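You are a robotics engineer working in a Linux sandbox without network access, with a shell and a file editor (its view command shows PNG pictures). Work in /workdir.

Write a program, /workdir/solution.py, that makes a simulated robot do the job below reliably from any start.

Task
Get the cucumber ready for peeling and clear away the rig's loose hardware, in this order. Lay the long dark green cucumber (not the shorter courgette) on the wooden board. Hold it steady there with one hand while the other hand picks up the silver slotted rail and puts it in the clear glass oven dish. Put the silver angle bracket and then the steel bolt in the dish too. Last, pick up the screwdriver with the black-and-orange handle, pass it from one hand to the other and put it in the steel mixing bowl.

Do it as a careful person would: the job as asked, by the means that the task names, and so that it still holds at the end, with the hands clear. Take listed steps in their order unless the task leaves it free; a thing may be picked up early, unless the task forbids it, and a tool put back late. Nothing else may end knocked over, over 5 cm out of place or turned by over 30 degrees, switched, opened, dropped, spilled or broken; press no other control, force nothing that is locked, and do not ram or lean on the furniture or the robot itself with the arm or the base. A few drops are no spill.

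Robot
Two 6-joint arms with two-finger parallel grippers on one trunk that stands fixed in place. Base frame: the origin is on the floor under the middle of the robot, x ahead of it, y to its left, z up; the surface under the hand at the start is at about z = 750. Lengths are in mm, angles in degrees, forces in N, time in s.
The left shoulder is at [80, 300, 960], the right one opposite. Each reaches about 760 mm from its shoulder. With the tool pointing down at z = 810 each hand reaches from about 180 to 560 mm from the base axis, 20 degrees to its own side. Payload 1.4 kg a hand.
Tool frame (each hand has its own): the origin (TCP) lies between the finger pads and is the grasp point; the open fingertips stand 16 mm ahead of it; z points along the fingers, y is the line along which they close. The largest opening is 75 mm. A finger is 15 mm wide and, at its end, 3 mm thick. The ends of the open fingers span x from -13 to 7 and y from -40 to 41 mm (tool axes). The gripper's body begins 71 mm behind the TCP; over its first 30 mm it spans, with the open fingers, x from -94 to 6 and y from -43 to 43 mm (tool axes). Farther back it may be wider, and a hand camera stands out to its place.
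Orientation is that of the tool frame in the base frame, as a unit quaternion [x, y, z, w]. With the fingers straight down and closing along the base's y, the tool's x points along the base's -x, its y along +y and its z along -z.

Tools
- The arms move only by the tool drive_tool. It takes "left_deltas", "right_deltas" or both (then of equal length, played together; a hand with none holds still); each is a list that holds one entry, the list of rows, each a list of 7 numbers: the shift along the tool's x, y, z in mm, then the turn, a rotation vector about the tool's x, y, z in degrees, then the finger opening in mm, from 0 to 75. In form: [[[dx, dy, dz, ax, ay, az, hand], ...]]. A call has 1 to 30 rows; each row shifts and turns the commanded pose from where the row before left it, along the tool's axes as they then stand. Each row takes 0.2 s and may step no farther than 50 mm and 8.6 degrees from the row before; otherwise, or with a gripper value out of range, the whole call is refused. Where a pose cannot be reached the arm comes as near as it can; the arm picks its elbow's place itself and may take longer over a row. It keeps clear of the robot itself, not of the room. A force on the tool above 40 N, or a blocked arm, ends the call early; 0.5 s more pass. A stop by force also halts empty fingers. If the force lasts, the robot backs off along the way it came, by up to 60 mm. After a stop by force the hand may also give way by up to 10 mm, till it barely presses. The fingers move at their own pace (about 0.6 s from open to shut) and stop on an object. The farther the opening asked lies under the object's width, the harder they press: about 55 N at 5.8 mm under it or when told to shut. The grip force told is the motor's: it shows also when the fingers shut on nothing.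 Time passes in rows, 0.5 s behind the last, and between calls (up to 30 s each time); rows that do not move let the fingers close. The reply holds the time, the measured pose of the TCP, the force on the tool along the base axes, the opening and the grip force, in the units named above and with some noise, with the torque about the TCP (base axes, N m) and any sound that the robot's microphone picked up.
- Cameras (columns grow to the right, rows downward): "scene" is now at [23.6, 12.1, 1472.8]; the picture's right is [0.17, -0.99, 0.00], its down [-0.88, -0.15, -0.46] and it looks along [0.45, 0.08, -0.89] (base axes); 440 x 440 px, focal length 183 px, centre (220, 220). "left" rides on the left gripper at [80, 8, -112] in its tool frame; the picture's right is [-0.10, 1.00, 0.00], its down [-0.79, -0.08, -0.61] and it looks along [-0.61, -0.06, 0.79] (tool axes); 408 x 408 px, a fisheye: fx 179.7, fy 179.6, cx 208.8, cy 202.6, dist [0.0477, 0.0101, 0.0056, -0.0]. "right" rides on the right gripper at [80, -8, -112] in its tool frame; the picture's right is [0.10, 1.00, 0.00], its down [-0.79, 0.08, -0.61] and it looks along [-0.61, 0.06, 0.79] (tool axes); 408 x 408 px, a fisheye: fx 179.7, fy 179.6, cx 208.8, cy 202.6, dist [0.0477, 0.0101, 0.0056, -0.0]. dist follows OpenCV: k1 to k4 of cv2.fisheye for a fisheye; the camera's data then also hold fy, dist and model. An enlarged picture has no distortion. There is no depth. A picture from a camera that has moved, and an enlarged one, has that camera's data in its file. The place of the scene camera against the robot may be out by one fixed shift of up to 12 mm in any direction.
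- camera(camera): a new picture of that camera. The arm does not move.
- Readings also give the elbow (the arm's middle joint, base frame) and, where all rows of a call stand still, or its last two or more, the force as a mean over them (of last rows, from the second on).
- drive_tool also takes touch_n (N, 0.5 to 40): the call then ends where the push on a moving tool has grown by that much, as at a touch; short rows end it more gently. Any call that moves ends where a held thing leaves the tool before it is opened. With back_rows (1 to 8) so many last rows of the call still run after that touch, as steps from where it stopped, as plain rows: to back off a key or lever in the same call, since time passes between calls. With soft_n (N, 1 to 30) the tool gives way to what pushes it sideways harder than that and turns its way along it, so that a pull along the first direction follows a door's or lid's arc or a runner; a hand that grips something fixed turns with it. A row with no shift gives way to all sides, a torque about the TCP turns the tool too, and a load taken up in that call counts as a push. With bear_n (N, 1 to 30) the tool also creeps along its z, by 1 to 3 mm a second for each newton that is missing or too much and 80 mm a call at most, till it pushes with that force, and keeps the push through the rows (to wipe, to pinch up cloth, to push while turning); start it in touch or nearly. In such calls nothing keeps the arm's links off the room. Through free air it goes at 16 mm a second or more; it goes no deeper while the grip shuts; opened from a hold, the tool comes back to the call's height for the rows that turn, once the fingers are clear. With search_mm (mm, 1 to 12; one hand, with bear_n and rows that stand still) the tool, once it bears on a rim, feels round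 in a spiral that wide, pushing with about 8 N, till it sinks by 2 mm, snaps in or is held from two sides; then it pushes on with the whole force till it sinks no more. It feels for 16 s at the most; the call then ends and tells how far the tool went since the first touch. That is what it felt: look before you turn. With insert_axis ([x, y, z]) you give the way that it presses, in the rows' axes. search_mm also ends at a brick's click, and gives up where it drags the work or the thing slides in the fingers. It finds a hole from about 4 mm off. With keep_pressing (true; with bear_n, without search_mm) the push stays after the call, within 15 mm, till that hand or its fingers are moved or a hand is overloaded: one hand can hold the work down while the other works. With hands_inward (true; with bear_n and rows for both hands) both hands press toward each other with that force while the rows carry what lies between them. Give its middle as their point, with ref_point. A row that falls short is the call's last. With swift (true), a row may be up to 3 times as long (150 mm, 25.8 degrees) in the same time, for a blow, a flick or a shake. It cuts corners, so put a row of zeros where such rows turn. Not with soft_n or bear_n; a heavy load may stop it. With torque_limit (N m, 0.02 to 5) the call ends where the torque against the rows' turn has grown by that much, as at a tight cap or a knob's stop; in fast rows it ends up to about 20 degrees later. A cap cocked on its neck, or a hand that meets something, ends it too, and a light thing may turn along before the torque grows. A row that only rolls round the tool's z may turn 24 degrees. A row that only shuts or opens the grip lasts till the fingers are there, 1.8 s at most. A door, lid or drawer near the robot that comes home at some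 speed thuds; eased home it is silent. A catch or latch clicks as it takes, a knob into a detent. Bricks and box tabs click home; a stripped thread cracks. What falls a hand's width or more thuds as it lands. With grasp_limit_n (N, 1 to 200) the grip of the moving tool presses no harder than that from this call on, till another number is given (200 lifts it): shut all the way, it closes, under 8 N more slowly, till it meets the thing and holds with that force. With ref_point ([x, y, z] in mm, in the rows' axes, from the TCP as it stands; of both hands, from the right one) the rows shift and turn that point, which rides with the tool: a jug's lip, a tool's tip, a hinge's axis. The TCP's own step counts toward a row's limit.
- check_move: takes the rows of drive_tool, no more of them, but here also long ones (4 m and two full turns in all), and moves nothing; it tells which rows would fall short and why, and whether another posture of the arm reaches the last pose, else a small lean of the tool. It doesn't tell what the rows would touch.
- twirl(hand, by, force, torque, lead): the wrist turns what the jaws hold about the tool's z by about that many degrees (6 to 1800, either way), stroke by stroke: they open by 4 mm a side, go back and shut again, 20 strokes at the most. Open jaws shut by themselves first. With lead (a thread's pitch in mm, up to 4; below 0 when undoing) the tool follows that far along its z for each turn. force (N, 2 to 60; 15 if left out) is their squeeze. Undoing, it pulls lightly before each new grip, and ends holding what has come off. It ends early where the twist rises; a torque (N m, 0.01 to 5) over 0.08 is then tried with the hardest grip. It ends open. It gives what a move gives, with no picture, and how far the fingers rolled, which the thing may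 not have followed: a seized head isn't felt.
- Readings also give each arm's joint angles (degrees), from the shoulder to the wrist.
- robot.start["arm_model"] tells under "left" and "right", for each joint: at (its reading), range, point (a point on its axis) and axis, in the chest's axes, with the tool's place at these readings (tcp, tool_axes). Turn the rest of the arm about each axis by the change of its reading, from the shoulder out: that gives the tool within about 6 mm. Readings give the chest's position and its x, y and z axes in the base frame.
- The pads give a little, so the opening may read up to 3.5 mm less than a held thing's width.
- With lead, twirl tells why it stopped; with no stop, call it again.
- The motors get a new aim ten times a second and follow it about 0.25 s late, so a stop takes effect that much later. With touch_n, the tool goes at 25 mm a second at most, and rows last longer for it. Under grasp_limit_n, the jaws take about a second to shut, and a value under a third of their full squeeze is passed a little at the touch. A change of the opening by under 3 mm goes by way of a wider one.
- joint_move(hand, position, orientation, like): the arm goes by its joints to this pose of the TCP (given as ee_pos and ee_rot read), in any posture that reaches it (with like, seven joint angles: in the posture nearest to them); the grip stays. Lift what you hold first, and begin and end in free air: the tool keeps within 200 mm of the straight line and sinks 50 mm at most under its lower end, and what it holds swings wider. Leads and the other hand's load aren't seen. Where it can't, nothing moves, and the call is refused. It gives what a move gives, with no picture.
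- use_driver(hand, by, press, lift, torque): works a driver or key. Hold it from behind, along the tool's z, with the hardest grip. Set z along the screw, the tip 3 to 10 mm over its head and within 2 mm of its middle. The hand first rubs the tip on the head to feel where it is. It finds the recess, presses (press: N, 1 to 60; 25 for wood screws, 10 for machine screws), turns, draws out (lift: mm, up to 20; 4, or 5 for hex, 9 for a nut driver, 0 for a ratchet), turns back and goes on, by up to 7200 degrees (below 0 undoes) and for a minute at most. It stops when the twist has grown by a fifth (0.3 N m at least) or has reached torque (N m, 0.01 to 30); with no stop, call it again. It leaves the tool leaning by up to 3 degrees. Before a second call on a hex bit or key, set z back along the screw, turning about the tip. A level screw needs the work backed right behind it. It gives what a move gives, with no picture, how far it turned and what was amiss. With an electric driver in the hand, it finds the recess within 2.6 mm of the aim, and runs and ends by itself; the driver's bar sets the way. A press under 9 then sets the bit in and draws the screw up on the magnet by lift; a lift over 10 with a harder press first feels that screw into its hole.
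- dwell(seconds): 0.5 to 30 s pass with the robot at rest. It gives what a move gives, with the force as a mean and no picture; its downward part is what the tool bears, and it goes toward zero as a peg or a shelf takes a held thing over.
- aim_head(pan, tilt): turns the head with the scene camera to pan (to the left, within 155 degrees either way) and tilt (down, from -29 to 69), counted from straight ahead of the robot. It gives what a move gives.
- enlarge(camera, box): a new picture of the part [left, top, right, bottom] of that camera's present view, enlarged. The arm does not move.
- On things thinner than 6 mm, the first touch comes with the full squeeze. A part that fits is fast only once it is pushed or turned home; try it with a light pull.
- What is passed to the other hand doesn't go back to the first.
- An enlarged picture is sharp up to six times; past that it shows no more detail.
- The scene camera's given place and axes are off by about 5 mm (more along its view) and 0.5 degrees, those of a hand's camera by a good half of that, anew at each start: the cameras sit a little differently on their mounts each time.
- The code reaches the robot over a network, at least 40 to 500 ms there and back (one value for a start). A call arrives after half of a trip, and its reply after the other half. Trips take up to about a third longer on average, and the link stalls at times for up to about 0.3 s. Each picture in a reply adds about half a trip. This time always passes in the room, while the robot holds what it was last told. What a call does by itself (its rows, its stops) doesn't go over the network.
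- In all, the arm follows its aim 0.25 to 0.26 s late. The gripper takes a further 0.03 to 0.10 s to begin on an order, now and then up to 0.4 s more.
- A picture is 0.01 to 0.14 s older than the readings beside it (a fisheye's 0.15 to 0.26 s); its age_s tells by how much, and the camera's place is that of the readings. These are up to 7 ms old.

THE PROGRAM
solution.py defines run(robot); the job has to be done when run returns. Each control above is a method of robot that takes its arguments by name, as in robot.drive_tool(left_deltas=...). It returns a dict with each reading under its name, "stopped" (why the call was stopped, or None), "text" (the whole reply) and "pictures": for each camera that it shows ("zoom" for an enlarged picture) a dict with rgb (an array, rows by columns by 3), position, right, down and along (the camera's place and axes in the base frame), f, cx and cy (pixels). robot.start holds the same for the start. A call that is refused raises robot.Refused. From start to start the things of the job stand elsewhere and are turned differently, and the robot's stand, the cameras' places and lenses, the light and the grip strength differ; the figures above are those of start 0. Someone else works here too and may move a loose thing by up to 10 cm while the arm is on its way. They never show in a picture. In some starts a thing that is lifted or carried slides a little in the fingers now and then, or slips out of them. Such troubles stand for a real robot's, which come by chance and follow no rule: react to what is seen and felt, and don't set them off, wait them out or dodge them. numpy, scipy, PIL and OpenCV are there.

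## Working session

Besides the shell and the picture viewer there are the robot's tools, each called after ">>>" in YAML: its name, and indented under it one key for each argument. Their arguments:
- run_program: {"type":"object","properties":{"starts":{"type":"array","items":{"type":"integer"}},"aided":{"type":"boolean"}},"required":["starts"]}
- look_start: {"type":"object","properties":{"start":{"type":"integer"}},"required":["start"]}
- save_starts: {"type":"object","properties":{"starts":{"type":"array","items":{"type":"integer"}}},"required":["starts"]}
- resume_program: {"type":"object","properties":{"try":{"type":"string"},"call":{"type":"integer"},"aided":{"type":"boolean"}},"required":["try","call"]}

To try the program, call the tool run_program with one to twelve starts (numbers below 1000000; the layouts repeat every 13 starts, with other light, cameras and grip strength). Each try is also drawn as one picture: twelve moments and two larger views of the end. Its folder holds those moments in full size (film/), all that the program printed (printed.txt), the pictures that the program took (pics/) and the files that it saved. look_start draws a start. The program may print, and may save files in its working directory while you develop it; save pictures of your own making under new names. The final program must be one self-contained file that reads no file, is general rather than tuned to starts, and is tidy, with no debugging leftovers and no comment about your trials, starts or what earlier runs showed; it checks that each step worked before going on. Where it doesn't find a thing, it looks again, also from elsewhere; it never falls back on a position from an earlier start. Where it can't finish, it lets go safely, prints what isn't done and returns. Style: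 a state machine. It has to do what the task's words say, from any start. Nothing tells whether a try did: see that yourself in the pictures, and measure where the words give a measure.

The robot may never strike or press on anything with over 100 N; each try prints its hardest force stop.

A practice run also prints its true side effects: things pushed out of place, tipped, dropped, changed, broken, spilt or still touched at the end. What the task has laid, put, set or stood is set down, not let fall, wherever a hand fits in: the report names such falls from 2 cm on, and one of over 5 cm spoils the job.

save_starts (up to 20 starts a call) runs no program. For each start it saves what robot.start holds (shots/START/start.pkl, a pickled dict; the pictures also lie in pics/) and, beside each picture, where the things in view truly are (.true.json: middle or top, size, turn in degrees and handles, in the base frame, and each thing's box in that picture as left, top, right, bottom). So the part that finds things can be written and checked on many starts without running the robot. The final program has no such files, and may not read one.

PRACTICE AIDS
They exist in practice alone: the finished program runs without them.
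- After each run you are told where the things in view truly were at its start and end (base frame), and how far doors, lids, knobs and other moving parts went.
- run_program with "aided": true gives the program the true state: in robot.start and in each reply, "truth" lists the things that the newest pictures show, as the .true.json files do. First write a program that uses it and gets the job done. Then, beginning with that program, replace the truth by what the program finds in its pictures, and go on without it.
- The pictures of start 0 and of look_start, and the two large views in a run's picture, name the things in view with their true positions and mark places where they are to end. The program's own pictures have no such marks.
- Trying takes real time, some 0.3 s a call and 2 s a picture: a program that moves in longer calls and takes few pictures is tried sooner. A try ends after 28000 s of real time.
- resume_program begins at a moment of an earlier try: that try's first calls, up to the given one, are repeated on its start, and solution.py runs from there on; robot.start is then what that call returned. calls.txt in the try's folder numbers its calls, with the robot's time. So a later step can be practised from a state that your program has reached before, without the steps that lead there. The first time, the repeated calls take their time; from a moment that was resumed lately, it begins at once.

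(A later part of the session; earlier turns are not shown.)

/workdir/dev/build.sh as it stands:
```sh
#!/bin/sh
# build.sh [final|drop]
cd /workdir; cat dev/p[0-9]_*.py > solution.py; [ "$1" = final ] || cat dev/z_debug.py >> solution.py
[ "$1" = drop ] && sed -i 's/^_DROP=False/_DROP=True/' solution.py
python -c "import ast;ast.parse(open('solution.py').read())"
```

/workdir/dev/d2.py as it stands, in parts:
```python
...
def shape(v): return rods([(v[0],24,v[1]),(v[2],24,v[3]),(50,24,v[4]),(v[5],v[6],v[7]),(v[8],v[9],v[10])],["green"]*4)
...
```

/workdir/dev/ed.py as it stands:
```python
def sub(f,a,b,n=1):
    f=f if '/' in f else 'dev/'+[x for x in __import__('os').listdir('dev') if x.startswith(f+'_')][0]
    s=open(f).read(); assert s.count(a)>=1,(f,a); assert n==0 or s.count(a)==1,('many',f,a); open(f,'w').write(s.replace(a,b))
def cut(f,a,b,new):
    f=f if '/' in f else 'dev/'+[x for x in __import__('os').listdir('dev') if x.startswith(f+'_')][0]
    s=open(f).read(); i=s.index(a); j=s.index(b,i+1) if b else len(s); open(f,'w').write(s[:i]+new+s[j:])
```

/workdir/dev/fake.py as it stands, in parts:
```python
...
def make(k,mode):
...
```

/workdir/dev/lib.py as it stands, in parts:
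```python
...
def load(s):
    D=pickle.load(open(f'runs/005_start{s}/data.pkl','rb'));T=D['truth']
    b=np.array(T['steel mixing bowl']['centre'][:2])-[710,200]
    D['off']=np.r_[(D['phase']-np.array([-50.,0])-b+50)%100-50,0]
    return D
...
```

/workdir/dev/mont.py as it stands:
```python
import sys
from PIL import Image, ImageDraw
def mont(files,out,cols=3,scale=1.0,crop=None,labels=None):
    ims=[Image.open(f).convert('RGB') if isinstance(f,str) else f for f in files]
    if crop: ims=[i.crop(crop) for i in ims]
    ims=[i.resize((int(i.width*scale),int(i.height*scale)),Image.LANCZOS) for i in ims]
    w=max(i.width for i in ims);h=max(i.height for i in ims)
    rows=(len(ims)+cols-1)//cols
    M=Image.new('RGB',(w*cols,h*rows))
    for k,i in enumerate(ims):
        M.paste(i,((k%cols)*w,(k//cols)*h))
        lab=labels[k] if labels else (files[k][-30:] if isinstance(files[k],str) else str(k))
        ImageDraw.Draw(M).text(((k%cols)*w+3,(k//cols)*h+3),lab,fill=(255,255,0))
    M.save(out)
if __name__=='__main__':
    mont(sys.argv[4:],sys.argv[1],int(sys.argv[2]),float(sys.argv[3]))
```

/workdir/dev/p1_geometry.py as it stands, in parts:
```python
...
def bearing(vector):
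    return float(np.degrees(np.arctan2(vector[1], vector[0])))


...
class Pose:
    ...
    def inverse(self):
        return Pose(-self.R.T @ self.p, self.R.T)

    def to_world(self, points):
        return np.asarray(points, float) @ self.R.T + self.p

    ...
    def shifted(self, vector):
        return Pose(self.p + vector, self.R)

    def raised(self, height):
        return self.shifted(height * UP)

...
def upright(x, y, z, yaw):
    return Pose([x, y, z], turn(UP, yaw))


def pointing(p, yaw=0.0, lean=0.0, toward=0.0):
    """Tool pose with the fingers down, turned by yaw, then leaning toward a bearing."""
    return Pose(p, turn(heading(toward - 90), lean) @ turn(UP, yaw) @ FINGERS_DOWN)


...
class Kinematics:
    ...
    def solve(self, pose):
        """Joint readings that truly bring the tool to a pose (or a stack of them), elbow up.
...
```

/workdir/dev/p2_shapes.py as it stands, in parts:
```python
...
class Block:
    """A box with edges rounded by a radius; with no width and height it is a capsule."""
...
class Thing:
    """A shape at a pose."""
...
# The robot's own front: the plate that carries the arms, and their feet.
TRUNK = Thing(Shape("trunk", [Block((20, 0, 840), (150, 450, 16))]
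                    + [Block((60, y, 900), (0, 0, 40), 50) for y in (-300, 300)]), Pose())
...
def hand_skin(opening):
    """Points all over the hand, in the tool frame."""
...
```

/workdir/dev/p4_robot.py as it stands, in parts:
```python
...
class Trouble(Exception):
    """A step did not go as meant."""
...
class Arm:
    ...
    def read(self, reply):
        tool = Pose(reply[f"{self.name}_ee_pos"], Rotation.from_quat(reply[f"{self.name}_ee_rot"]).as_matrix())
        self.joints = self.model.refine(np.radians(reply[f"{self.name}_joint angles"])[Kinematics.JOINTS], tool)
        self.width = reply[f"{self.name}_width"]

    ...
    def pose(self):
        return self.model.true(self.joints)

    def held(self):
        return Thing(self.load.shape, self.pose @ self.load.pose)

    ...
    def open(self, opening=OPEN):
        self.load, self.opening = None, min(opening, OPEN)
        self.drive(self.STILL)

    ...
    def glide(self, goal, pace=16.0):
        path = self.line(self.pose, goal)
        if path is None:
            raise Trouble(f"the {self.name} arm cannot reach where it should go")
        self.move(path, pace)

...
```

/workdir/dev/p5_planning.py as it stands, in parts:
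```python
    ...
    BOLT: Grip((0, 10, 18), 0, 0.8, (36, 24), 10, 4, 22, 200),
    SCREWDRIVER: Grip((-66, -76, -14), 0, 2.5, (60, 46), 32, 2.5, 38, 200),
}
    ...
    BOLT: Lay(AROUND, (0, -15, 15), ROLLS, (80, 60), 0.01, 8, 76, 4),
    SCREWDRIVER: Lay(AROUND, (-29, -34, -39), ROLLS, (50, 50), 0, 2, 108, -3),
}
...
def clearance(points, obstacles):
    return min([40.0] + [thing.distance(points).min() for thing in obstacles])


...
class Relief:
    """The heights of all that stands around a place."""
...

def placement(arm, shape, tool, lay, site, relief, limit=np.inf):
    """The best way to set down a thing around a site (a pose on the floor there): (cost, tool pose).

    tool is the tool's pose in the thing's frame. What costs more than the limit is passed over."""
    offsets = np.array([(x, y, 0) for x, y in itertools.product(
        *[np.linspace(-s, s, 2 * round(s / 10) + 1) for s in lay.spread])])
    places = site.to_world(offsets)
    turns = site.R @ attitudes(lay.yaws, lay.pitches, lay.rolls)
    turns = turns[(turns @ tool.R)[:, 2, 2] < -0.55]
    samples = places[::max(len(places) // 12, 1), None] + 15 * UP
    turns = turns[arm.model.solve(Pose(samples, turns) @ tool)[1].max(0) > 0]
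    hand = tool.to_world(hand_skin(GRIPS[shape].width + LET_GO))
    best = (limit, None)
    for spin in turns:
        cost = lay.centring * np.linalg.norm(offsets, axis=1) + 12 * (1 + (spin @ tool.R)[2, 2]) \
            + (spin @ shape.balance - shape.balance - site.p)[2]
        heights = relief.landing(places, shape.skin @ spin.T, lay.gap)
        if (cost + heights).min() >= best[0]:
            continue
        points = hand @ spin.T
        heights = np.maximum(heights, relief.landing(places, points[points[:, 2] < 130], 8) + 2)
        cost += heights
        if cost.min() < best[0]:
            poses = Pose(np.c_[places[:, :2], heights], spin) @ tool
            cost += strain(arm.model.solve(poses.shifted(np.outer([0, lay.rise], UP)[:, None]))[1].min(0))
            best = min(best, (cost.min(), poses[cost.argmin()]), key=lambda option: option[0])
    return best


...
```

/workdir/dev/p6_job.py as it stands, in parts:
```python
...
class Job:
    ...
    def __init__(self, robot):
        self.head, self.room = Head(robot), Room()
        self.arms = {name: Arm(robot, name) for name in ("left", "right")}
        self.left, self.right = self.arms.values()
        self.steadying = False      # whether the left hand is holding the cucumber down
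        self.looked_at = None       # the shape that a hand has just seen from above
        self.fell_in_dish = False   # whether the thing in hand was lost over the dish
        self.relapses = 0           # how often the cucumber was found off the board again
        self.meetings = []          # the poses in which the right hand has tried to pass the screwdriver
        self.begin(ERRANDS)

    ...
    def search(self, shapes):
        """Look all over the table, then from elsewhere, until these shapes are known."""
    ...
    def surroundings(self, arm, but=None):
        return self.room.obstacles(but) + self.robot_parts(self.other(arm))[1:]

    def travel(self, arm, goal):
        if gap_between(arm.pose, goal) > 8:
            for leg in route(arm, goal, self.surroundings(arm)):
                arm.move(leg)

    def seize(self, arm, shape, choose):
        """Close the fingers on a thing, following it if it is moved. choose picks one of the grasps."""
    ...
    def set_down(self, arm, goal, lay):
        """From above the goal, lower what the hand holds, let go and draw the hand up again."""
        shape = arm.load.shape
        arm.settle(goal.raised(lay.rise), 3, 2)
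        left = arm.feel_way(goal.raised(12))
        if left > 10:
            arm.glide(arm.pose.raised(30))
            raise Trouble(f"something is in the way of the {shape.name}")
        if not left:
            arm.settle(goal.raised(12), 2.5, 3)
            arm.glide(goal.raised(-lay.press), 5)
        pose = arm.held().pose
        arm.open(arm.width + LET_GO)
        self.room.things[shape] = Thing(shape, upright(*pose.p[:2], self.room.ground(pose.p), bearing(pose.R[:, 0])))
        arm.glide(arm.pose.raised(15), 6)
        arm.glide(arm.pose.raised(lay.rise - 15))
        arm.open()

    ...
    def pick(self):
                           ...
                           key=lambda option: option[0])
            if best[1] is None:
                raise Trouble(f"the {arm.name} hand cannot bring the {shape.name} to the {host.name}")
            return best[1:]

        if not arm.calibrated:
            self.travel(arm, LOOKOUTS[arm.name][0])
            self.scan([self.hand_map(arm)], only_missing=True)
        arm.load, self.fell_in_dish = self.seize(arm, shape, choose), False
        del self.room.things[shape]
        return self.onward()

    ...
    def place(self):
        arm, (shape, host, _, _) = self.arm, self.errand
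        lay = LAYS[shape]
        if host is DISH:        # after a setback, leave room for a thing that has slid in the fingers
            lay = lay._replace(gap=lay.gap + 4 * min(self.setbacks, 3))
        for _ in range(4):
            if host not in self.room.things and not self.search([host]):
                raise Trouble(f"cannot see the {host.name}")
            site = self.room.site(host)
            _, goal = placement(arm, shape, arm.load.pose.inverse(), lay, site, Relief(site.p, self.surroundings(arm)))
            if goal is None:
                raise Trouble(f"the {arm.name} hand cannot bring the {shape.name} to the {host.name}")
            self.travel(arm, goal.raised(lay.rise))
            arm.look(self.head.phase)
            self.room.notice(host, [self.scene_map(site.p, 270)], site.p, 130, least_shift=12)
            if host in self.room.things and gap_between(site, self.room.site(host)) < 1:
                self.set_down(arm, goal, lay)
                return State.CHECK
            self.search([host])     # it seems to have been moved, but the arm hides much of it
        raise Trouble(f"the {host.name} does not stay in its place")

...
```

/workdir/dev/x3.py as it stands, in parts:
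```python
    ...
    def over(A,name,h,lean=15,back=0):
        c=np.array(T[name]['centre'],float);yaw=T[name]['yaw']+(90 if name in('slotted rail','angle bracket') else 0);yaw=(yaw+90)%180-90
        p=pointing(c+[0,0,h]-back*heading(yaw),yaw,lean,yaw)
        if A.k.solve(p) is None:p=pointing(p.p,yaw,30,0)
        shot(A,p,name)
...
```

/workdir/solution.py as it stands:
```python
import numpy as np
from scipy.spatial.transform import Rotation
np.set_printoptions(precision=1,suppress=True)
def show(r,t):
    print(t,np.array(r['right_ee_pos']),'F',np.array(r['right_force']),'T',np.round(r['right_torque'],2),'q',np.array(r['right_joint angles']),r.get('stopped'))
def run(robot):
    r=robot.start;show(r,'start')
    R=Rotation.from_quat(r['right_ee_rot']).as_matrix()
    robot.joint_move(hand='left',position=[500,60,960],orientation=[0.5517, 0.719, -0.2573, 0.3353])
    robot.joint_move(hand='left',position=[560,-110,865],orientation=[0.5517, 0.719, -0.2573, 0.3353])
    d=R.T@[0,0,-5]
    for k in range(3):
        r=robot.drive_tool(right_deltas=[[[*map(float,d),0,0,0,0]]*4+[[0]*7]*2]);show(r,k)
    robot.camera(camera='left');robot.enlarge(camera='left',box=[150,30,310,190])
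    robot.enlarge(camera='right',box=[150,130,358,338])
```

View /workdir/view/a.png

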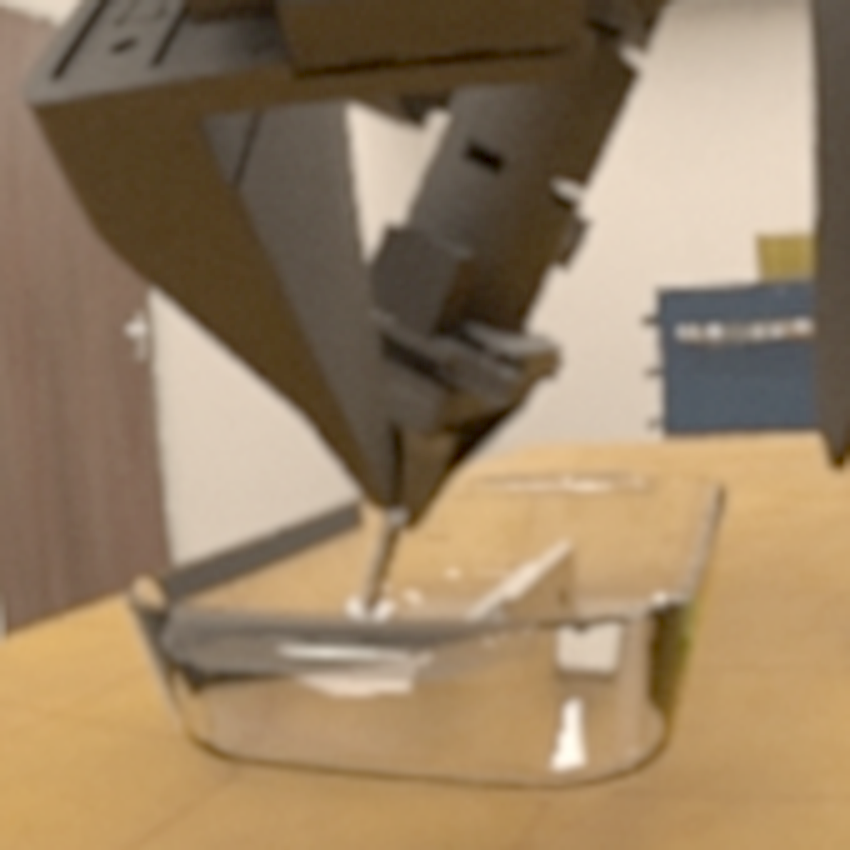

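```bash
cd /workdir; dev/L 016_start41 0 999 "look\|tips" | grep -n "screw\|TROUBLE\|STOP\|gourd" | sed -n 1,40p | cut -c1-170; grep "notice gourd" runs/016_start41/log.txt | head -3
```

```text
5:[20] notice screwdriver True [386 -277 750] -7 v1.00 m0.86 err [-1 -1 1] yaw -2 tilt 0/0
145:[191] == FIND screwdriver
146:[191] == PICK screwdriver
149:[195] notice screwdriver True [388 -276 750] -5 v1.00 m0.85 err [0 0 1] yaw 0 tilt 0/0
152:[198] TRUTH moved cross screwdriver [381.0, -275.0, 765.0] -> [363.0, -332.0, 765.0] -7.0 22
163:[209] notice screwdriver True [370 -334 750] -7 v0.91 m0.88 err [1 -0 1] yaw 0 tilt 22/0
164:[209] !! TROUBLE the right hand cannot get at the screwdriver
165:[209] == RECOVER screwdriver
168:[211] == FIND screwdriver
174:[218] notice screwdriver True [369 -333 750] -7 v1.00 m0.87 err [-1 0 1] yaw -0 tilt 22/0
176:[218] == PICK screwdriver
177:[218] !! TROUBLE the right hand cannot get at the screwdriver
178:[218] == RECOVER screwdriver
181:[218] == FIND screwdriver
187:[225] notice screwdriver True [369 -334 750] -7 v1.00 m0.87 err [-1 -0 1] yaw -0 tilt 22/0
189:[225] == PICK screwdriver
190:[225] !! TROUBLE the right hand cannot get at the screwdriver
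191:[225] == RECOVER screwdriver
194:[225] == FIND screwdriver
200:[232] notice screwdriver True [369 -334 750] -7 v1.00 m0.87 err [-0 -0 1] yaw -0 tilt 22/0
202:[232] == PICK screwdriver
203:[232] !! TROUBLE the right hand cannot get at the screwdriver
204:[232] == RECOVER screwdriver
207:[232] == FIND screwdriver
213:[239] notice screwdriver True [369 -334 750] -7 v1.00 m0.87 err [-1 0 1] yaw 0 tilt 22/0
215:[239] == PICK screwdriver
216:[239] !! TROUBLE the right hand cannot get at the screwdriver
217:[239] == RECOVER screwdriver
220:[239] == FIND screwdriver
226:[246] notice screwdriver True [369 -334 750] -7 v1.00 m0.87 err [-1 -0 1] yaw -0 tilt 22/0
228:[246] == PICK screwdriver
229:[246] !! TROUBLE the right hand cannot get at the screwdriver
230:[246] == RECOVER screwdriver
233:[246] == FIND screwdriver
239:[253] notice screwdriver True [369 -333 750] -7 v1.00 m0.87 err [-1 0 1] yaw -0 tilt 22/0
241:[253] == PICK screwdriver
242:[253] !! TROUBLE the right hand cannot get at the screwdriver
243:[253] == RECOVER screwdriver
246:[253] == FIND screwdriver
252:[260] notice screwdriver True [369 -333 750] -7 v1.00 m0.87 err [-1 0 1] yaw -0 tilt 22/0
[20 12s cpu3]   notice gourd True [ 397. -454.  750.] 148 v0.97 m0.91 err [-7. -4.  6.] yaw -3 tilt 4/0
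[218 316s cpu38]   notice gourd True [ 397. -454.  750.] 148 v0.96 m0.91 err [-7. -4.  6.] yaw -3 tilt 4/0
[225 316s cpu43]   notice gourd True [ 397. -454.  750.] 148 v0.96 m0.91 err [-7. -4.  6.] yaw -3 tilt 4/0
```

```bash
cd /workdir; cat > dev/e3.py <<'EOF'
from fake import *
j,tag=make(41,0);W=j.room.things
for s in (RAIL,BRACKET,BOLT): del W[s]
W[GOURD]=Thing(GOURD,upright(397,-454,750,148));W[SCREWDRIVER]=th=Thing(SCREWDRIVER,upright(369,-333,750,-7))
arm=j.right;grip=GRIPS[SCREWDRIVER]
print({s.name:(t.pose.p[:2].round(),round(bearing(t.pose.R[:,0]))) for s,t in W.items()})
for spot,flip,lean,side in itertools.product((-66,-14,30,60),(0,180),(0,24,-24),(0,)):
    tool = pointing([spot, grip.y, 0], flip, lean, flip);tool = tool.raised(grip.tips - tool.to_world(hand_skin(40))[:, 2].min());pose=th.pose@tool
    room=arm.model.solve(pose.shifted(np.outer([0, 70], UP)))[1].min()
    out=[]
    for o in (60,46,24):
        P=pose.to_world(hand_skin(o));P=np.r_[P,P+25*UP];out.append([round(clearance(P,[x])) for x in (W[GOURD],TRUNK)])
    print(spot,flip,lean,round(room),out)
EOF
OMP_NUM_THREADS=1 python dev/e3.py; ls runs/016_start41/*.jpg | tail -5
```

```text
{'board': (array([470.,  70.]), 180), 'bowl': (array([710., 250.]), 90), 'dish': (array([ 679., -318.]), -96), 'gauge': (array([350., 680.]), 180), 'gourd': (array([ 397., -454.]), 148), 'cucumber': (array([274., 394.]), 123), 'screwdriver': (array([ 369., -333.]), -7)}
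-66 0 0 40 [[-26, 40], [-20, 40], [-9, 40]]
-66 0 24 16 [[-19, -1], [-13, -1], [-3, -1]]
-66 0 -24 25 [[-28, 40], [-21, 40], [-10, 40]]
-66 180 0 -62 [[-18, 33], [-13, 34], [-4, 34]]
-66 180 24 -62 [[-27, 40], [-21, 40], [-10, 40]]
-66 180 -24 -61 [[-6, 7], [-1, 7], [7, 7]]
-14 0 0 45 [[-22, 40], [-16, 40], [-6, 40]]
-14 0 24 28 [[-28, 40], [-21, 40], [-10, 40]]
-14 0 -24 18 [[-15, 40], [-9, 40], [1, 40]]
-14 180 0 -62 [[-26, 40], [-19, 40], [-9, 40]]
-14 180 24 -63 [[-20, 40], [-14, 40], [-4, 40]]
-14 180 -24 -62 [[-28, 33], [-21, 33], [-10, 33]]
30 0 0 41 [[-4, 40], [2, 40], [12, 40]]
30 0 24 38 [[-12, 40], [-6, 40], [3, 40]]
30 0 -24 11 [[3, 40], [10, 40], [19, 40]]
30 180 0 -62 [[-26, 40], [-19, 40], [-9, 40]]
30 180 24 -63 [[-7, 40], [-1, 40], [8, 40]]
30 180 -24 -62 [[-29, 40], [-22, 40], [-14, 40]]
60 0 0 38 [[9, 40], [15, 40], [25, 40]]
60 0 24 46 [[0, 40], [6, 40], [15, 40]]
60 0 -24 4 [[16, 40], [22, 40], [32, 40]]
60 180 0 -63 [[-21, 40], [-16, 40], [-7, 40]]
60 180 24 -63 [[4, 40], [10, 40], [19, 40]]
60 180 -24 -62 [[-29, 40], [-22, 40], [-14, 40]]
runs/016_start41/m239_wide.jpg
runs/016_start41/m246_wide.jpg
runs/016_start41/m253_wide.jpg
runs/016_start41/m260_wide.jpg
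runs/016_start41/m267_wide.jpg
```

```bash
cd /workdir; cat > /tmp/edit.py <<'EOF'
exec(open('dev/ed.py').read())
# P6
sub('p2','Block((20, 0, 840), (150, 450, 16))','Block((20, 0, 840), (158, 458, 22))')
# P3, P4
sub('p5','SCREWDRIVER: Grip((-66, -76, -14), 0,','SCREWDRIVER: Grip((-66, -76, -14, 28, 48), 0,')
sub('p5','(50, 50), 0, 2, 108, -3)','(50, 50), 0, 2, 108, 1)')
# P1
sub('p5','''def placement(arm, shape, tool, lay, site, relief, limit=np.inf):''','''def placement(arm, shape, tool, lay, site, relief, limit=np.inf, shunned=()):''')
sub('p5','''    tool is the tool's pose in the thing's frame. What costs more than the limit is passed over."""''',
'''    tool is the tool's pose in the thing's frame. What costs more than the limit is passed over,
    and places near the shunned ones cost more."""''')
sub('p5','''    best = (limit, None)
    for spin in turns:
        cost = lay.centring * np.linalg.norm(offsets, axis=1) + 12 * (1 + (spin @ tool.R)[2, 2]) \\
            + (spin @ shape.balance - shape.balance - site.p)[2]
''','''    base = lay.centring * np.linalg.norm(offsets, axis=1)
    for place in shunned:
        base += np.maximum(30 - np.linalg.norm((places - place)[:, :2], axis=1), 0)
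    best = (limit, None)
    for spin in turns:
        cost = base + 12 * (1 + (spin @ tool.R)[2, 2]) + (spin @ shape.balance - shape.balance - site.p)[2]
''')
sub('p5','points[points[:, 2] < 130], 8) + 2)','points[points[:, 2] < 130], max(lay.gap, 8)) + 2)')
sub('p6','''        if left > 10:
            arm.glide(arm.pose.raised(30))
            raise Trouble(f"something is in the way of the {shape.name}")
''','''        # If the hand stops early at the same height in two places, the thing has swung down and is on the floor.
        if left > 10 and not any(abs(left - early) < 8 for _, early in self.stops):
            self.stops.append((arm.held().pose.p, left))
            arm.glide(arm.pose.raised(30))
            raise Trouble(f"something is in the way of the {shape.name}")
''')
sub('p6','''        self.meetings = [] ''','''        self.stops = []             # where, and how much too early, the thing in hand has met something
        self.meetings = [] ''')
sub('p6','''        arm.load, self.fell_in_dish = self.seize(arm, shape, choose), False
''','''        arm.load = self.seize(arm, shape, choose)
        self.fell_in_dish, self.stops = False, []
''')
cut('p6','        for _ in range(4):\n            if host not in','            if goal is None:\n                raise Trouble(f"the {arm.name} hand cannot bring the {shape.name} to the {host.name}")\n            self.travel(arm, goal.raised(lay','''        for least_shift in (12, 30, 45, 60):
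            if host not in self.room.things and not self.search([host]):
                raise Trouble(f"cannot see the {host.name}")
            site = self.room.site(host)
            _, goal = placement(arm, shape, arm.load.pose.inverse(), lay, site, Relief(site.p, self.surroundings(arm)),
                                shunned=[place for place, _ in self.stops])
''')
sub('p6','site.p, 130, least_shift=12)','site.p, 130, least_shift)')
EOF
python /tmp/edit.py && dev/build.sh && grep -n "least_shift" dev/p6_job.py; export OMP_NUM_THREADS=1; time python dev/fake.py 0 13 0 v
```

```text
33:    def notice(self, shape, charts, centre, radius, least_shift=0.0, forget=True, sight=0.3):
36:        A thing that has not shifted by least_shift keeps its pose; one that has gone is forgotten."""
47:        if known and gap_between(known.pose, pose, shape.reach * bool(shape.period)) < least_shift:
494:        for least_shift in (12, 30, 45, 60):
504:            self.room.notice(host, [self.scene_map(site.p, 270)], site.p, 130, least_shift)
0 L0  14s cucu 0/-1 rail 0/12 brac 1/15 bolt 8/16 meet30 [ 394. -100.  852.] hold-66 take-10 scre 6/38 | The job is done.
1 L1  16s cucu 0/-1 rail 3/5 brac 1/6 bolt 0/7 meet20 [ 392. -145.  851.] hold-66 take-10 scre 5/29 | The job is done.
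2 L2  14s cucu 0/-1 rail 4/8 brac 0/12 bolt 1/8 meet50 [329.  11. 890.] hold-76 take-10 scre 8/40 | The job is done.
3 L3  16s cucu 0/-1 rail 1/13 brac -0/7 bolt -0/5 meet35 [ 394. -100.  852.] hold-66 take-10 scre 8/40 | The job is done.
4 L4  12s cucu 0/-1 rail 3/5 brac 0/4 bolt 3/3 meet54 [333. 196. 851.] hold-66 take20 scre 9/41 | The job is done.
5 L5  18s cucu 0/-1 rail 6/10 brac 0/8 bolt 3/3 meet32 [336. 140. 852.] hold-66 take-10 scre 7/39 | The job is done.
6 L6  15s cucu 0/-1 rail 5/8 brac -0/4 bolt 5/7 meet18 [461.  94. 852.] hold-66 take-10 scre 3/27 | The job is done.
7 L7  20s cucu 0/-1 rail 3/5 brac 3/7 bolt 0/8 meet18 [ 401. -148.  850.] hold-76 take-10 scre -1/23 | The job is done.
8 L8  13s cucu 0/-1 rail 3/5 brac -0/4 bolt 6/13 meet55 [392.  95. 851.] hold-66 take20 scre 5/29 | The job is done.
9 L9  17s cucu 0/-1 rail 6/9 brac 0/8 bolt 0/7 meet30 [ 394. -100.  852.] hold-66 take-10 scre 6/38 | The job is done.
10 L10  16s cucu 0/-1 rail 0/12 brac 0/12 bolt 5/7 meet19 [329. -69. 851.] hold-76 take-10 scre 6/29 | The job is done.
11 L11  19s cucu 0/-1 rail 1/2 brac 0/3 bolt 0/7 meet20 [403. 223. 851.] hold-76 take-10 scre -1/23 | The job is done.
12 L12  19s cucu 0/-1 rail 3/5 brac 1/6 bolt 0/7 meet17 [ 462. -145.  851.] hold-66 take-10 scre 3/27 | The job is done.
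13 of 13
real	1m45.902s
user	3m28.247s
sys	0m0.809s
```

```bash
cd /workdir; cat > /tmp/edit.py <<'EOF'
exec(open('dev/ed.py').read())
sub('p6','arm.glide(arm.pose.raised(lay.rise - 15))','arm.glide(arm.pose.raised(max(goal.p[2] + lay.rise - arm.pose.p[2], 0)))')
EOF
python /tmp/edit.py && dev/build.sh; export OMP_NUM_THREADS=1; (python dev/fake.py 0 65 1 > view/f1.txt 2>&1; python dev/fake.py 0 39 2 > view/f2.txt 2>&1; python dev/fake.py 0 39 3 > view/f3.txt 2>&1) > /dev/null 2>&1 &
sleep 1; echo started
```

```text
started
```

>>> run_program:
  starts: [46,41,39,51,52,53]
  aided: true

```text
start 46: the program ran to its end; ended at 397 s after 261 calls; force stops 0; side effects: none; picture: runs/019_start46/film.png
truly, at the start (base frame, mm): cucumber middle [298.0, 344.0, 774.0], turned 125.0 degrees; board top [324.0, 35.0, 772.0], turned -174.0 degrees; slotted rail middle [431.0, -222.0, 760.0], turned 90.0 degrees; oven dish middle [653.0, -283.0, 780.0], turned -87.0 degrees; angle bracket middle [430.0, -253.0, 770.0], turned 90.0 degrees; bolt middle [415.0, -150.0, 759.0], turned 6.0 degrees; cross screwdriver middle [400.0, -330.0, 765.0], turned -180.0 degrees; steel mixing bowl middle [660.0, 200.0, 800.0], turned 90.0 degrees; bottle gourd middle [332.0, -502.0, 794.0], turned 151.0 degrees; wooden board middle [324.0, 35.0, 761.0], turned -174.0 degrees; courgette middle [700.0, 395.0, 776.0], turned 178.0 degrees; produce tray middle [690.0, 435.0, 759.0], turned -179.0 degrees; sizing gauge middle [300.0, 630.0, 868.0], turned 90.0 degrees; aubergine middle [690.0, 475.0, 794.0], turned -177.0 degrees; gauge plunger middle [300.0, 630.0, 1057.0], slid to -0.0 (shut 0.0, open 123.0)
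truly, at the end (base frame, mm): cucumber middle [343.0, 27.0, 796.0], turned -166.0 degrees; board top [324.0, 35.0, 772.0], turned -174.0 degrees; slotted rail middle [652.0, -288.0, 766.0], turned -176.0 degrees; oven dish middle [653.0, -283.0, 780.0], turned -87.0 degrees; angle bracket middle [617.0, -273.0, 776.0], turned 0.0 degrees; cross screwdriver middle [662.0, 241.0, 814.0], turned 112.0 degrees; steel mixing bowl middle [662.0, 199.0, 800.0], turned 92.0 degrees; bottle gourd middle [332.0, -502.0, 794.0], turned 151.0 degrees; gauge plunger middle [300.0, 630.0, 1057.0], slid to -0.0 (shut 0.0, open 123.0); sizing gauge middle [300.0, 630.0, 868.0], turned 90.0 degrees; wooden board middle [324.0, 35.0, 761.0], turned -174.0 degrees
truly, parts that move: gauge plunger slides from 0 (shut) to 123 (open) mm: -0 at the start, -0 to -0 on the way, -0 at the end
The job is done.

start 41: the program ran to its end; ended at 412 s after 269 calls; force stops 0; side effects: none; picture: runs/019_start41/film.png
truly, at the start (base frame, mm): cucumber middle [274.0, 394.0, 774.0], turned 123.0 degrees; board top [470.0, 70.0, 772.0], turned 180.0 degrees; slotted rail middle [481.0, -172.0, 760.0], turned 90.0 degrees; oven dish middle [679.0, -318.0, 780.0], turned -96.0 degrees; angle bracket middle [430.0, -107.0, 770.0], turned -45.0 degrees; bolt middle [532.0, -105.0, 759.0], turned 134.0 degrees; cross screwdriver middle [381.0, -275.0, 765.0], turned -5.0 degrees; steel mixing bowl middle [710.0, 250.0, 800.0], turned 90.0 degrees; bottle gourd middle [382.0, -452.0, 794.0], turned 151.0 degrees; wooden board middle [470.0, 70.0, 761.0], turned 180.0 degrees; sizing gauge middle [350.0, 680.0, 868.0], turned 90.0 degrees; courgette middle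 [750.0, 445.0, 776.0], turned 178.0 degrees; produce tray middle [740.0, 485.0, 759.0], turned -179.0 degrees; gauge plunger middle [350.0, 680.0, 1057.0], slid to -0.0 (shut 0.0, open 123.0); aubergine middle [740.0, 525.0, 794.0], turned -177.0 degrees
truly, at the end (base frame, mm): cucumber middle [475.0, 68.0, 796.0], turned 180.0 degrees; board top [470.0, 70.0, 772.0], turned 180.0 degrees; slotted rail middle [687.0, -336.0, 766.0], turned 152.0 degrees; oven dish middle [679.0, -318.0, 780.0], turned -96.0 degrees; angle bracket middle [650.0, -301.0, 776.0], turned -35.0 degrees; cross screwdriver middle [717.0, 287.0, 813.0], turned 80.0 degrees; steel mixing bowl middle [710.0, 250.0, 800.0], turned 90.0 degrees; bottle gourd middle [382.0, -452.0, 794.0], turned 151.0 degrees; gauge power key middle [388.0, 658.0, 938.0], slid to -0.0 (shut 0.0, open 2.0); wooden board middle [470.0, 70.0, 761.0], turned 180.0 degrees; gauge plunger middle [350.0, 680.0, 1057.0], slid to -0.0 (shut 0.0, open 123.0); sizing gauge middle [350.0, 680.0, 868.0], turned 90.0 degrees; gauge clear key middle [388.0, 702.0, 938.0], slid to -0.0 (shut 0.0, open 2.0)
truly, parts that move: gauge plunger slides from 0 (shut) to 123 (open) mm: -0 at the start, -0 to -0 on the way, -0 at the end; gauge power key slides from 0 (shut) to 2 (open) mm: -0 at the start, -0 to -0 on the way, -0 at the end; gauge clear key slides from 0 (shut) to 2 (open) mm: -0 at the start, -0 to -0 on the way, -0 at the end
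The job is done.

start 39: the program ran to its end; ended at 378 s after 261 calls; force stops 0; side effects: none; picture: runs/019_start39/film.png
truly, at the start (base frame, mm): cucumber middle [330.0, 365.0, 774.0], turned 39.0 degrees; board top [470.0, 20.0, 772.0], turned 180.0 degrees; slotted rail middle [481.0, -222.0, 760.0], turned 90.0 degrees; oven dish middle [680.0, -266.0, 780.0], turned 96.0 degrees; angle bracket middle [480.0, -253.0, 770.0], turned 90.0 degrees; bolt middle [341.0, -147.0, 759.0], turned -145.0 degrees; cross screwdriver middle [450.0, -330.0, 765.0], turned -180.0 degrees; steel mixing bowl middle [710.0, 200.0, 800.0], turned 90.0 degrees; bottle gourd middle [382.0, -502.0, 794.0], turned 151.0 degrees; wooden board middle [470.0, 20.0, 761.0], turned 180.0 degrees; sizing gauge middle [350.0, 630.0, 868.0], turned 90.0 degrees; gauge plunger middle [350.0, 630.0, 1057.0], slid to -0.0 (shut 0.0, open 123.0); produce tray middle [740.0, 435.0, 759.0], turned -179.0 degrees; courgette middle [750.0, 395.0, 776.0], turned 178.0 degrees; aubergine middle [740.0, 475.0, 794.0], turned -177.0 degrees
truly, at the end (base frame, mm): cucumber middle [465.0, 20.0, 796.0], turned -1.0 degrees; board top [470.0, 20.0, 772.0], turned 180.0 degrees; slotted rail middle [715.0, -271.0, 766.0], turned 24.0 degrees; oven dish middle [680.0, -266.0, 780.0], turned 96.0 degrees; angle bracket middle [656.0, -303.0, 776.0], turned 95.0 degrees; bolt middle [647.0, -234.0, 765.0], turned -176.0 degrees; cross screwdriver middle [736.0, 174.0, 813.0], turned -45.0 degrees; steel mixing bowl middle [710.0, 200.0, 800.0], turned 90.0 degrees; bottle gourd middle [382.0, -502.0, 794.0], turned 151.0 degrees; gauge plunger middle [350.0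, 630.0, 1057.0], slid to -0.0 (shut 0.0, open 123.0); sizing gauge middle [350.0, 630.0, 868.0], turned 90.0 degrees; wooden board middle [470.0, 20.0, 761.0], turned 180.0 degrees
truly, parts that move: gauge plunger slides from 0 (shut) to 123 (open) mm: -0 at the start, -0 to -0 on the way, -0 at the end
The job is done.

start 51: the program ran to its end; ended at 448 s after 294 calls; force stops 0; side effects: none; picture: runs/019_start51/film.png
truly, at the start (base frame, mm): cucumber middle [401.0, 317.0, 774.0], turned -102.0 degrees; board top [420.0, 20.0, 772.0], turned 180.0 degrees; slotted rail middle [431.0, -222.0, 760.0], turned 90.0 degrees; oven dish middle [630.0, -250.0, 780.0], turned 90.0 degrees; angle bracket middle [430.0, -253.0, 770.0], turned 90.0 degrees; bolt middle [297.0, -162.0, 759.0], turned 70.0 degrees; cross screwdriver middle [400.0, -330.0, 765.0], turned -180.0 degrees; steel mixing bowl middle [660.0, 200.0, 800.0], turned 90.0 degrees; bottle gourd middle [332.0, -502.0, 794.0], turned 151.0 degrees; wooden board middle [420.0, 20.0, 761.0], turned 180.0 degrees; produce tray middle [690.0, 435.0, 759.0], turned -179.0 degrees; courgette middle [700.0, 395.0, 776.0], turned 178.0 degrees; sizing gauge middle [300.0, 630.0, 868.0], turned 90.0 degrees; aubergine middle [690.0, 475.0, 794.0], turned -177.0 degrees
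truly, at the end (base frame, mm): cucumber middle [423.0, 21.0, 796.0], turned 180.0 degrees; board top [420.0, 20.0, 772.0], turned 180.0 degrees; slotted rail middle [628.0, -239.0, 766.0], turned 172.0 degrees; oven dish middle [630.0, -250.0, 780.0], turned 90.0 degrees; angle bracket middle [584.0, -241.0, 776.0], turned -1.0 degrees; bolt middle [677.0, -254.0, 765.0], turned 90.0 degrees; cross screwdriver middle [677.0, 249.0, 818.0], turned 98.0 degrees; steel mixing bowl middle [659.0, 200.0, 800.0], turned 88.0 degrees; bottle gourd middle [332.0, -502.0, 794.0], turned 151.0 degrees; gauge plunger middle [300.0, 630.0, 1057.0], slid to -0.0 (shut 0.0, open 123.0); sizing gauge middle [300.0, 630.0, 868.0], turned 90.0 degrees; wooden board middle [420.0, 20.0, 761.0], turned 180.0 degrees
truly, parts that move: gauge plunger slides from 0 (shut) to 123 (open) mm: -0 at the start, -0 to -0 on the way, -0 at the end; gauge power key slides from 0 (shut) to 2 (open) mm: -0 at the start, -0 to -0 on the way, -0 at the end
The job is done.

start 52: the program ran to its end; ended at 592 s after 315 calls; force stops 0; side effects: none; picture: runs/019_start52/film.png
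truly, at the start (base frame, mm): cucumber middle [330.0, 365.0, 774.0], turned 39.0 degrees; board top [470.0, 20.0, 772.0], turned 180.0 degrees; slotted rail middle [481.0, -222.0, 760.0], turned 90.0 degrees; oven dish middle [680.0, -266.0, 780.0], turned 96.0 degrees; angle bracket middle [480.0, -253.0, 770.0], turned 90.0 degrees; bolt middle [341.0, -147.0, 759.0], turned -145.0 degrees; cross screwdriver middle [450.0, -330.0, 765.0], turned -180.0 degrees; steel mixing bowl middle [710.0, 200.0, 800.0], turned 90.0 degrees; bottle gourd middle [382.0, -502.0, 794.0], turned 151.0 degrees; wooden board middle [470.0, 20.0, 761.0], turned 180.0 degrees; sizing gauge middle [350.0, 630.0, 868.0], turned 90.0 degrees; gauge plunger middle [350.0, 630.0, 1057.0], slid to -0.0 (shut 0.0, open 123.0); produce tray middle [740.0, 435.0, 759.0], turned -179.0 degrees; courgette middle [750.0, 395.0, 776.0], turned 178.0 degrees; aubergine middle [740.0, 475.0, 794.0], turned -177.0 degrees
truly, at the end (base frame, mm): cucumber middle [466.0, 19.0, 796.0], turned -1.0 degrees; board top [470.0, 20.0, 772.0], turned -180.0 degrees; slotted rail middle [713.0, -272.0, 766.0], turned 23.0 degrees; oven dish middle [680.0, -266.0, 780.0], turned 96.0 degrees; angle bracket middle [657.0, -322.0, 776.0], turned 95.0 degrees; cross screwdriver middle [731.0, 173.0, 816.0], turned -50.0 degrees; steel mixing bowl middle [710.0, 200.0, 800.0], turned 90.0 degrees; bottle gourd middle [382.0, -502.0, 794.0], turned 151.0 degrees; gauge plunger middle [350.0, 630.0, 1057.0], slid to -0.0 (shut 0.0, open 123.0); sizing gauge middle [350.0, 630.0, 868.0], turned 90.0 degrees; wooden board middle [470.0, 20.0, 761.0], turned -180.0 degrees
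truly, parts that move: gauge plunger slides from 0 (shut) to 123 (open) mm: -0 at the start, -0 to -0 on the way, -0 at the end
Setback: the right hand cannot get at the bolt.
Setback: the right hand cannot get at the bolt.
Setback: the right hand cannot get at the bolt.
Setback: the right hand cannot get at the bolt.
The job is done.

start 53: the program ran to its end; ended at 397 s after 267 calls; force stops 0; side effects: none; picture: runs/019_start53/film.png
truly, at the start (base frame, mm): cucumber middle [264.0, 309.0, 774.0], turned 98.0 degrees; board top [420.0, 20.0, 772.0], turned 180.0 degrees; slotted rail middle [353.0, -141.0, 760.0], turned 86.0 degrees; oven dish middle [630.0, -250.0, 780.0], turned 90.0 degrees; angle bracket middle [307.0, -214.0, 770.0], turned -3.0 degrees; bolt middle [497.0, -152.0, 759.0], turned 4.0 degrees; cross screwdriver middle [326.0, -327.0, 765.0], turned -171.0 degrees; steel mixing bowl middle [660.0, 200.0, 800.0], turned 90.0 degrees; bottle gourd middle [332.0, -502.0, 794.0], turned 151.0 degrees; wooden board middle [420.0, 20.0, 761.0], turned 180.0 degrees; courgette middle [700.0, 395.0, 776.0], turned 178.0 degrees; produce tray middle [690.0, 435.0, 759.0], turned -179.0 degrees; sizing gauge middle [300.0, 630.0, 868.0], turned 90.0 degrees; aubergine middle [690.0, 475.0, 794.0], turned -177.0 degrees; gauge plunger middle [300.0, 630.0, 1057.0], slid to -0.0 (shut 0.0, open 123.0)
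truly, at the end (base frame, mm): cucumber middle [422.0, 17.0, 796.0], turned -180.0 degrees; board top [420.0, 20.0, 772.0], turned 180.0 degrees; slotted rail middle [633.0, -260.0, 766.0], turned 0.0 degrees; oven dish middle [630.0, -250.0, 780.0], turned 90.0 degrees; angle bracket middle [577.0, -251.0, 776.0], turned 1.0 degrees; cross screwdriver middle [670.0, 245.0, 815.0], turned 105.0 degrees; steel mixing bowl middle [660.0, 200.0, 800.0], turned 91.0 degrees; bottle gourd middle [332.0, -502.0, 794.0], turned 151.0 degrees; gauge plunger middle [300.0, 630.0, 1057.0], slid to -0.0 (shut 0.0, open 123.0); sizing gauge middle [300.0, 630.0, 868.0], turned 90.0 degrees; wooden board middle [420.0, 20.0, 761.0], turned 180.0 degrees; produce tray middle [690.0, 435.0, 759.0], turned -179.0 degrees
truly, parts that move: gauge plunger slides from 0 (shut) to 123 (open) mm: -0 at the start, -0 to -0 on the way, -0 at the end
The job is done.
```

```bash
cd /workdir; python dev/A.py 019 260; dev/L 019_start52 150 275 "look\|tips\|glide" | grep -v "notice \(cucumber\|dish\|screw\)" | head -70; cat view/f1.txt view/f2.txt view/f3.txt
```

```text
019_start39 20:cucuNONE | 237:scre held [2 7 12] yaw-4 tilt134/48
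019_start41 20:cucuNONE | 224:scre slide [-2.5 0 -3.9 0 -2 0 ] [-1 4 4] yaw-1 tilt65/61 | 244:scre held [3 0 11] yaw7 tilt75/57
019_start46 92:rail held [-3 -6 15] yaw0 tilt20/18 | 138:brac held [1 -1 18] yaw0 tilt18/17 | 147:brac right feel [605 -271 810] left 4.3 err [6.9 1.4 4. | 233:scre held [3 -7 12] yaw1 tilt135/45 | 249:TRUTH moved steel mixing bowl [665.0, 206.0, 805.0] -> [662.0, 199.0, 
019_start51 20:cucuNONE | 174:TRUTH moved bolt [297.0, -162.0, 759.0] -> [345.0, -180.0, 759.0] 39.0 0 | 175:TRUTH moved bolt [345.0, -180.0, 759.0] -> [392.0, -198.0, 759.0] 25.0 0 | 182:bolt descend [6 102 -0] yaw47 tilt0/0 | 270:scre held [2 -6 8] yaw2 tilt145/52 | 284
019_start52 20:cucuNONE | 150:TRUTH moved bolt [341.0, -147.0, 759.0] -> [259.0, -184.0, 759.0] -143.0 0 | 157:!! TROUBLE the right hand cannot get at the bolt | 169:!! TROUBLE the right hand cannot get at the bolt | 181:!! TROUBLE the right hand cannot get at the bolt | 
019_start53 98:rail held [0 8 -5] yaw0 tilt17/16 | 171:bolt descend [-7 -1 -0] yaw-180 tilt0/0 | 178:bolt held [-8 0 1] yaw-179 tilt39/39 | 242:scre held [3 -9 7] yaw2 tilt145/52
[150] TRUTH moved bolt [341.0, -147.0, 759.0] -> [259.0, -184.0, 759.0] -143.0 0
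[150] right travel [337 -151 837] lean36 yaw34 err [-1.1 -3.6 -1.7] q [26 1 144 -1 83 -9]
[151] right grip 75 -> 75.0 0.1
[153] notice bolt True [257 -186 750] 40 v0.73 m0.75 err [2 -0 -0] yaw -178 tilt 0/0
[154] right travel [271 -175 837] lean0 yaw40 err [-1.5 1.4 -1.2] q [32 14 123 43 88 -10]
[155] right grip 75 -> 75.0 0.2
[157] notice bolt True [181 -265 750] 96 v1.00 m0.86 err [-69 83 -0] yaw -120 tilt 0/0
[157] !! TROUBLE the right hand cannot get at the bolt
[157] == RECOVER bolt
[157] left travel [300 320 960] lean0 yaw-0 err [2.1 -1 -0.4] q [-6 5 104 72 87 -5]
[158] right travel [230 -450 950] lean0 yaw-0 err [-0 1.3 1.7] q [-34 -2 113 69 89 -37]
[158] == FIND bolt
[158] right travel [230 -450 950] lean0 yaw-0 err [-0 1.3 1.7] q [-34 -2 113 69 89 -37]
[158] left travel [300 320 960] lean0 yaw-0 err [2.1 -1 -0.4] q [-6 5 104 72 87 -5]
[165] notice gauge False [360 645 750] 90 v0.25 m0.94 err [19 -14 90] yaw 90 tilt 0/0
[165] notice bolt True [255 -188 750] 34 v1.00 m0.62 err [-1 0 -0] yaw 177 tilt 0/0
[165] left travel [300 320 960] lean0 yaw-0 err [2.1 -1 -0.4] q [-6 5 104 72 87 -5]
[165] == PICK bolt
[166] right travel [270 -178 837] lean0 yaw34 err [2.2 -1.4 0.1] q [30 13 124 42 88 -7]
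[167] right grip 75 -> 75.0 0.0
[169] notice bolt True [183 -276 750] 97 v1.00 m0.85 err [-79 83 -0] yaw -120 tilt 0/0
[169] !! TROUBLE the right hand cannot get at the bolt
[169] == RECOVER bolt
[169] left travel [300 320 960] lean0 yaw-0 err [2.1 -1 -0.4] q [-6 5 104 72 87 -5]
[170] right travel [230 -450 950] lean0 yaw-0 err [-0.4 1 0.1] q [-33 -2 114 68 89 -37]
[170] == FIND bolt
[170] right travel [230 -450 950] lean0 yaw-0 err [-0.4 1 0.1] q [-33 -2 114 68 89 -37]
[170] left travel [300 320 960] lean0 yaw-0 err [2.1 -1 -0.4] q [-6 5 104 72 87 -5]
[177] notice gauge False [360 645 750] 90 v0.25 m0.93 err [19 -14 90] yaw 90 tilt 0/0
[177] notice bolt True [256 -188 750] 34 v1.00 m0.64 err [0 -1 -0] yaw 177 tilt 0/0
[177] left travel [300 320 960] lean0 yaw-0 err [2.1 -1 -0.4] q [-6 5 104 72 87 -5]
[177] == PICK bolt
[178] right travel [271 -178 837] lean0 yaw34 err [1.1 1.1 2.5] q [30 13 123 43 87 -7]
[179] right grip 75 -> 75.0 0.2
[181] notice bolt True [184 -270 750] 90 v1.00 m0.96 err [-83 72 -0] yaw -127 tilt 0/0
[181] !! TROUBLE the right hand cannot get at the bolt
[181] == RECOVER bolt
[181] left travel [300 320 960] lean0 yaw-0 err [2.1 -1 -0.4] q [-6 5 104 72 87 -5]
[182] right travel [230 -450 950] lean0 yaw-0 err [0.4 -1 3 ] q [-34 -2 113 69 89 -37]
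[182] == FIND bolt
[182] right travel [230 -450 950] lean0 yaw-0 err [0.4 -1 3 ] q [-34 -2 113 69 89 -37]
[182] left travel [300 320 960] lean0 yaw-0 err [2.1 -1 -0.4] q [-6 5 104 72 87 -5]
[189] notice gauge False [360 645 750] 90 v0.25 m0.93 err [19 -14 90] yaw 90 tilt 0/0
[189] notice bolt True [255 -188 750] 34 v1.00 m0.62 err [-1 0 -0] yaw 177 tilt 0/0
[189] left travel [300 320 960] lean0 yaw-0 err [2.1 -1 -0.4] q [-6 5 104 72 87 -5]
[189] == PICK bolt
[190] right travel [270 -178 837] lean0 yaw34 err [1 1.4 -0.8] q [30 14 124 42 87 -6]
[191] right grip 75 -> 75.0 0.2
[193] notice bolt True [184 -274 750] 90 v0.99 m0.99 err [-86 72 -0] yaw -127 tilt 0/0
[193] !! TROUBLE the right hand cannot get at the bolt
[193] == RECOVER bolt
[193] left travel [300 320 960] lean0 yaw-0 err [2.1 -1 -0.4] q [-6 5 104 72 87 -5]
[194] right travel [230 -450 950] lean0 yaw-0 err [1.1 -1.3 2.3] q [-34 -2 113 69 89 -37]
[194] == FIND bolt
[194] right travel [230 -450 950] lean0 yaw-0 err [1.1 -1.3 2.3] q [-34 -2 113 69 89 -37]
[194] left travel [300 320 960] lean0 yaw-0 err [2.1 -1 -0.4] q [-6 5 104 72 87 -5]
[201] notice gauge False [360 645 750] 90 v0.25 m0.94 err [19 -14 90] yaw 90 tilt 0/0
[201] notice bolt True [255 -188 750] -143 v1.00 m0.68 err [1 -0 -0] yaw 0 tilt 0/0
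[201] left travel [300 320 960] lean0 yaw-0 err [2.1 -1 -0.4] q [-6 5 104 72 87 -5]
[201] == PICK bolt
[202] right travel [255 -188 837] lean12 yaw37 err [-0.9 1.1 -0.4] q [31 21 117 54 88 -9]
[203] right grip 75 -> 75.0 0.1
[205] notice bolt True [255 -188 750] -143 v1.00 m0.71 err [1 0 -0] yaw 0 tilt 0/0
[206] right grip 36 -> 36.0 0.0
[211] right feel [255 -188 792] left 0.0 err [-0.4 -0.1 0.1]
[214] right feel [255 -188 767] left 0.0 err [-1.9 -0.8 0.5]
[216] descend True [255 -188 767] lean12 yaw37 at [0 0 17] err [1 0 -0] yaw 0 tilt 0/0
[219] right grip 0 -> 8.4 55.1
[219] == PLACE bolt
[223] right travel [701 -230 876] lean38 yaw-93 err [0.7 0.9 2.1] q [1 60 50 32 83 96]
65 of 65cat: view/f3.txt: No such file or directory
```

```bash
cd /workdir; ls runs/019_start52/m1[5-9]*; python dev/mont.py view/a.png 3 1.1 runs/019_start52/m153_bolt.jpg runs/019_start52/m157_bolt.jpg runs/019_start52/m193_bolt.jpg; python dev/A.py 019 1200 | grep start46
```

```text
runs/019_start52/m153_bolt.jpg
runs/019_start52/m157_bolt.jpg
runs/019_start52/m165_wide.jpg
runs/019_start52/m169_bolt.jpg
runs/019_start52/m177_wide.jpg
runs/019_start52/m181_bolt.jpg
runs/019_start52/m189_wide.jpg
runs/019_start52/m193_bolt.jpg
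019_start46 92:rail held [-3 -6 15] yaw0 tilt20/18 | 138:brac held [1 -1 18] yaw0 tilt18/17 | 147:brac right feel [605 -271 810] left 4.3 err [6.9 1.4 4. | 233:scre held [3 -7 12] yaw1 tilt135/45 | 249:TRUTH moved steel mixing bowl [665.0, 206.0, 805.0] -> [662.0, 199.0, 800.0] 92.0 0
```

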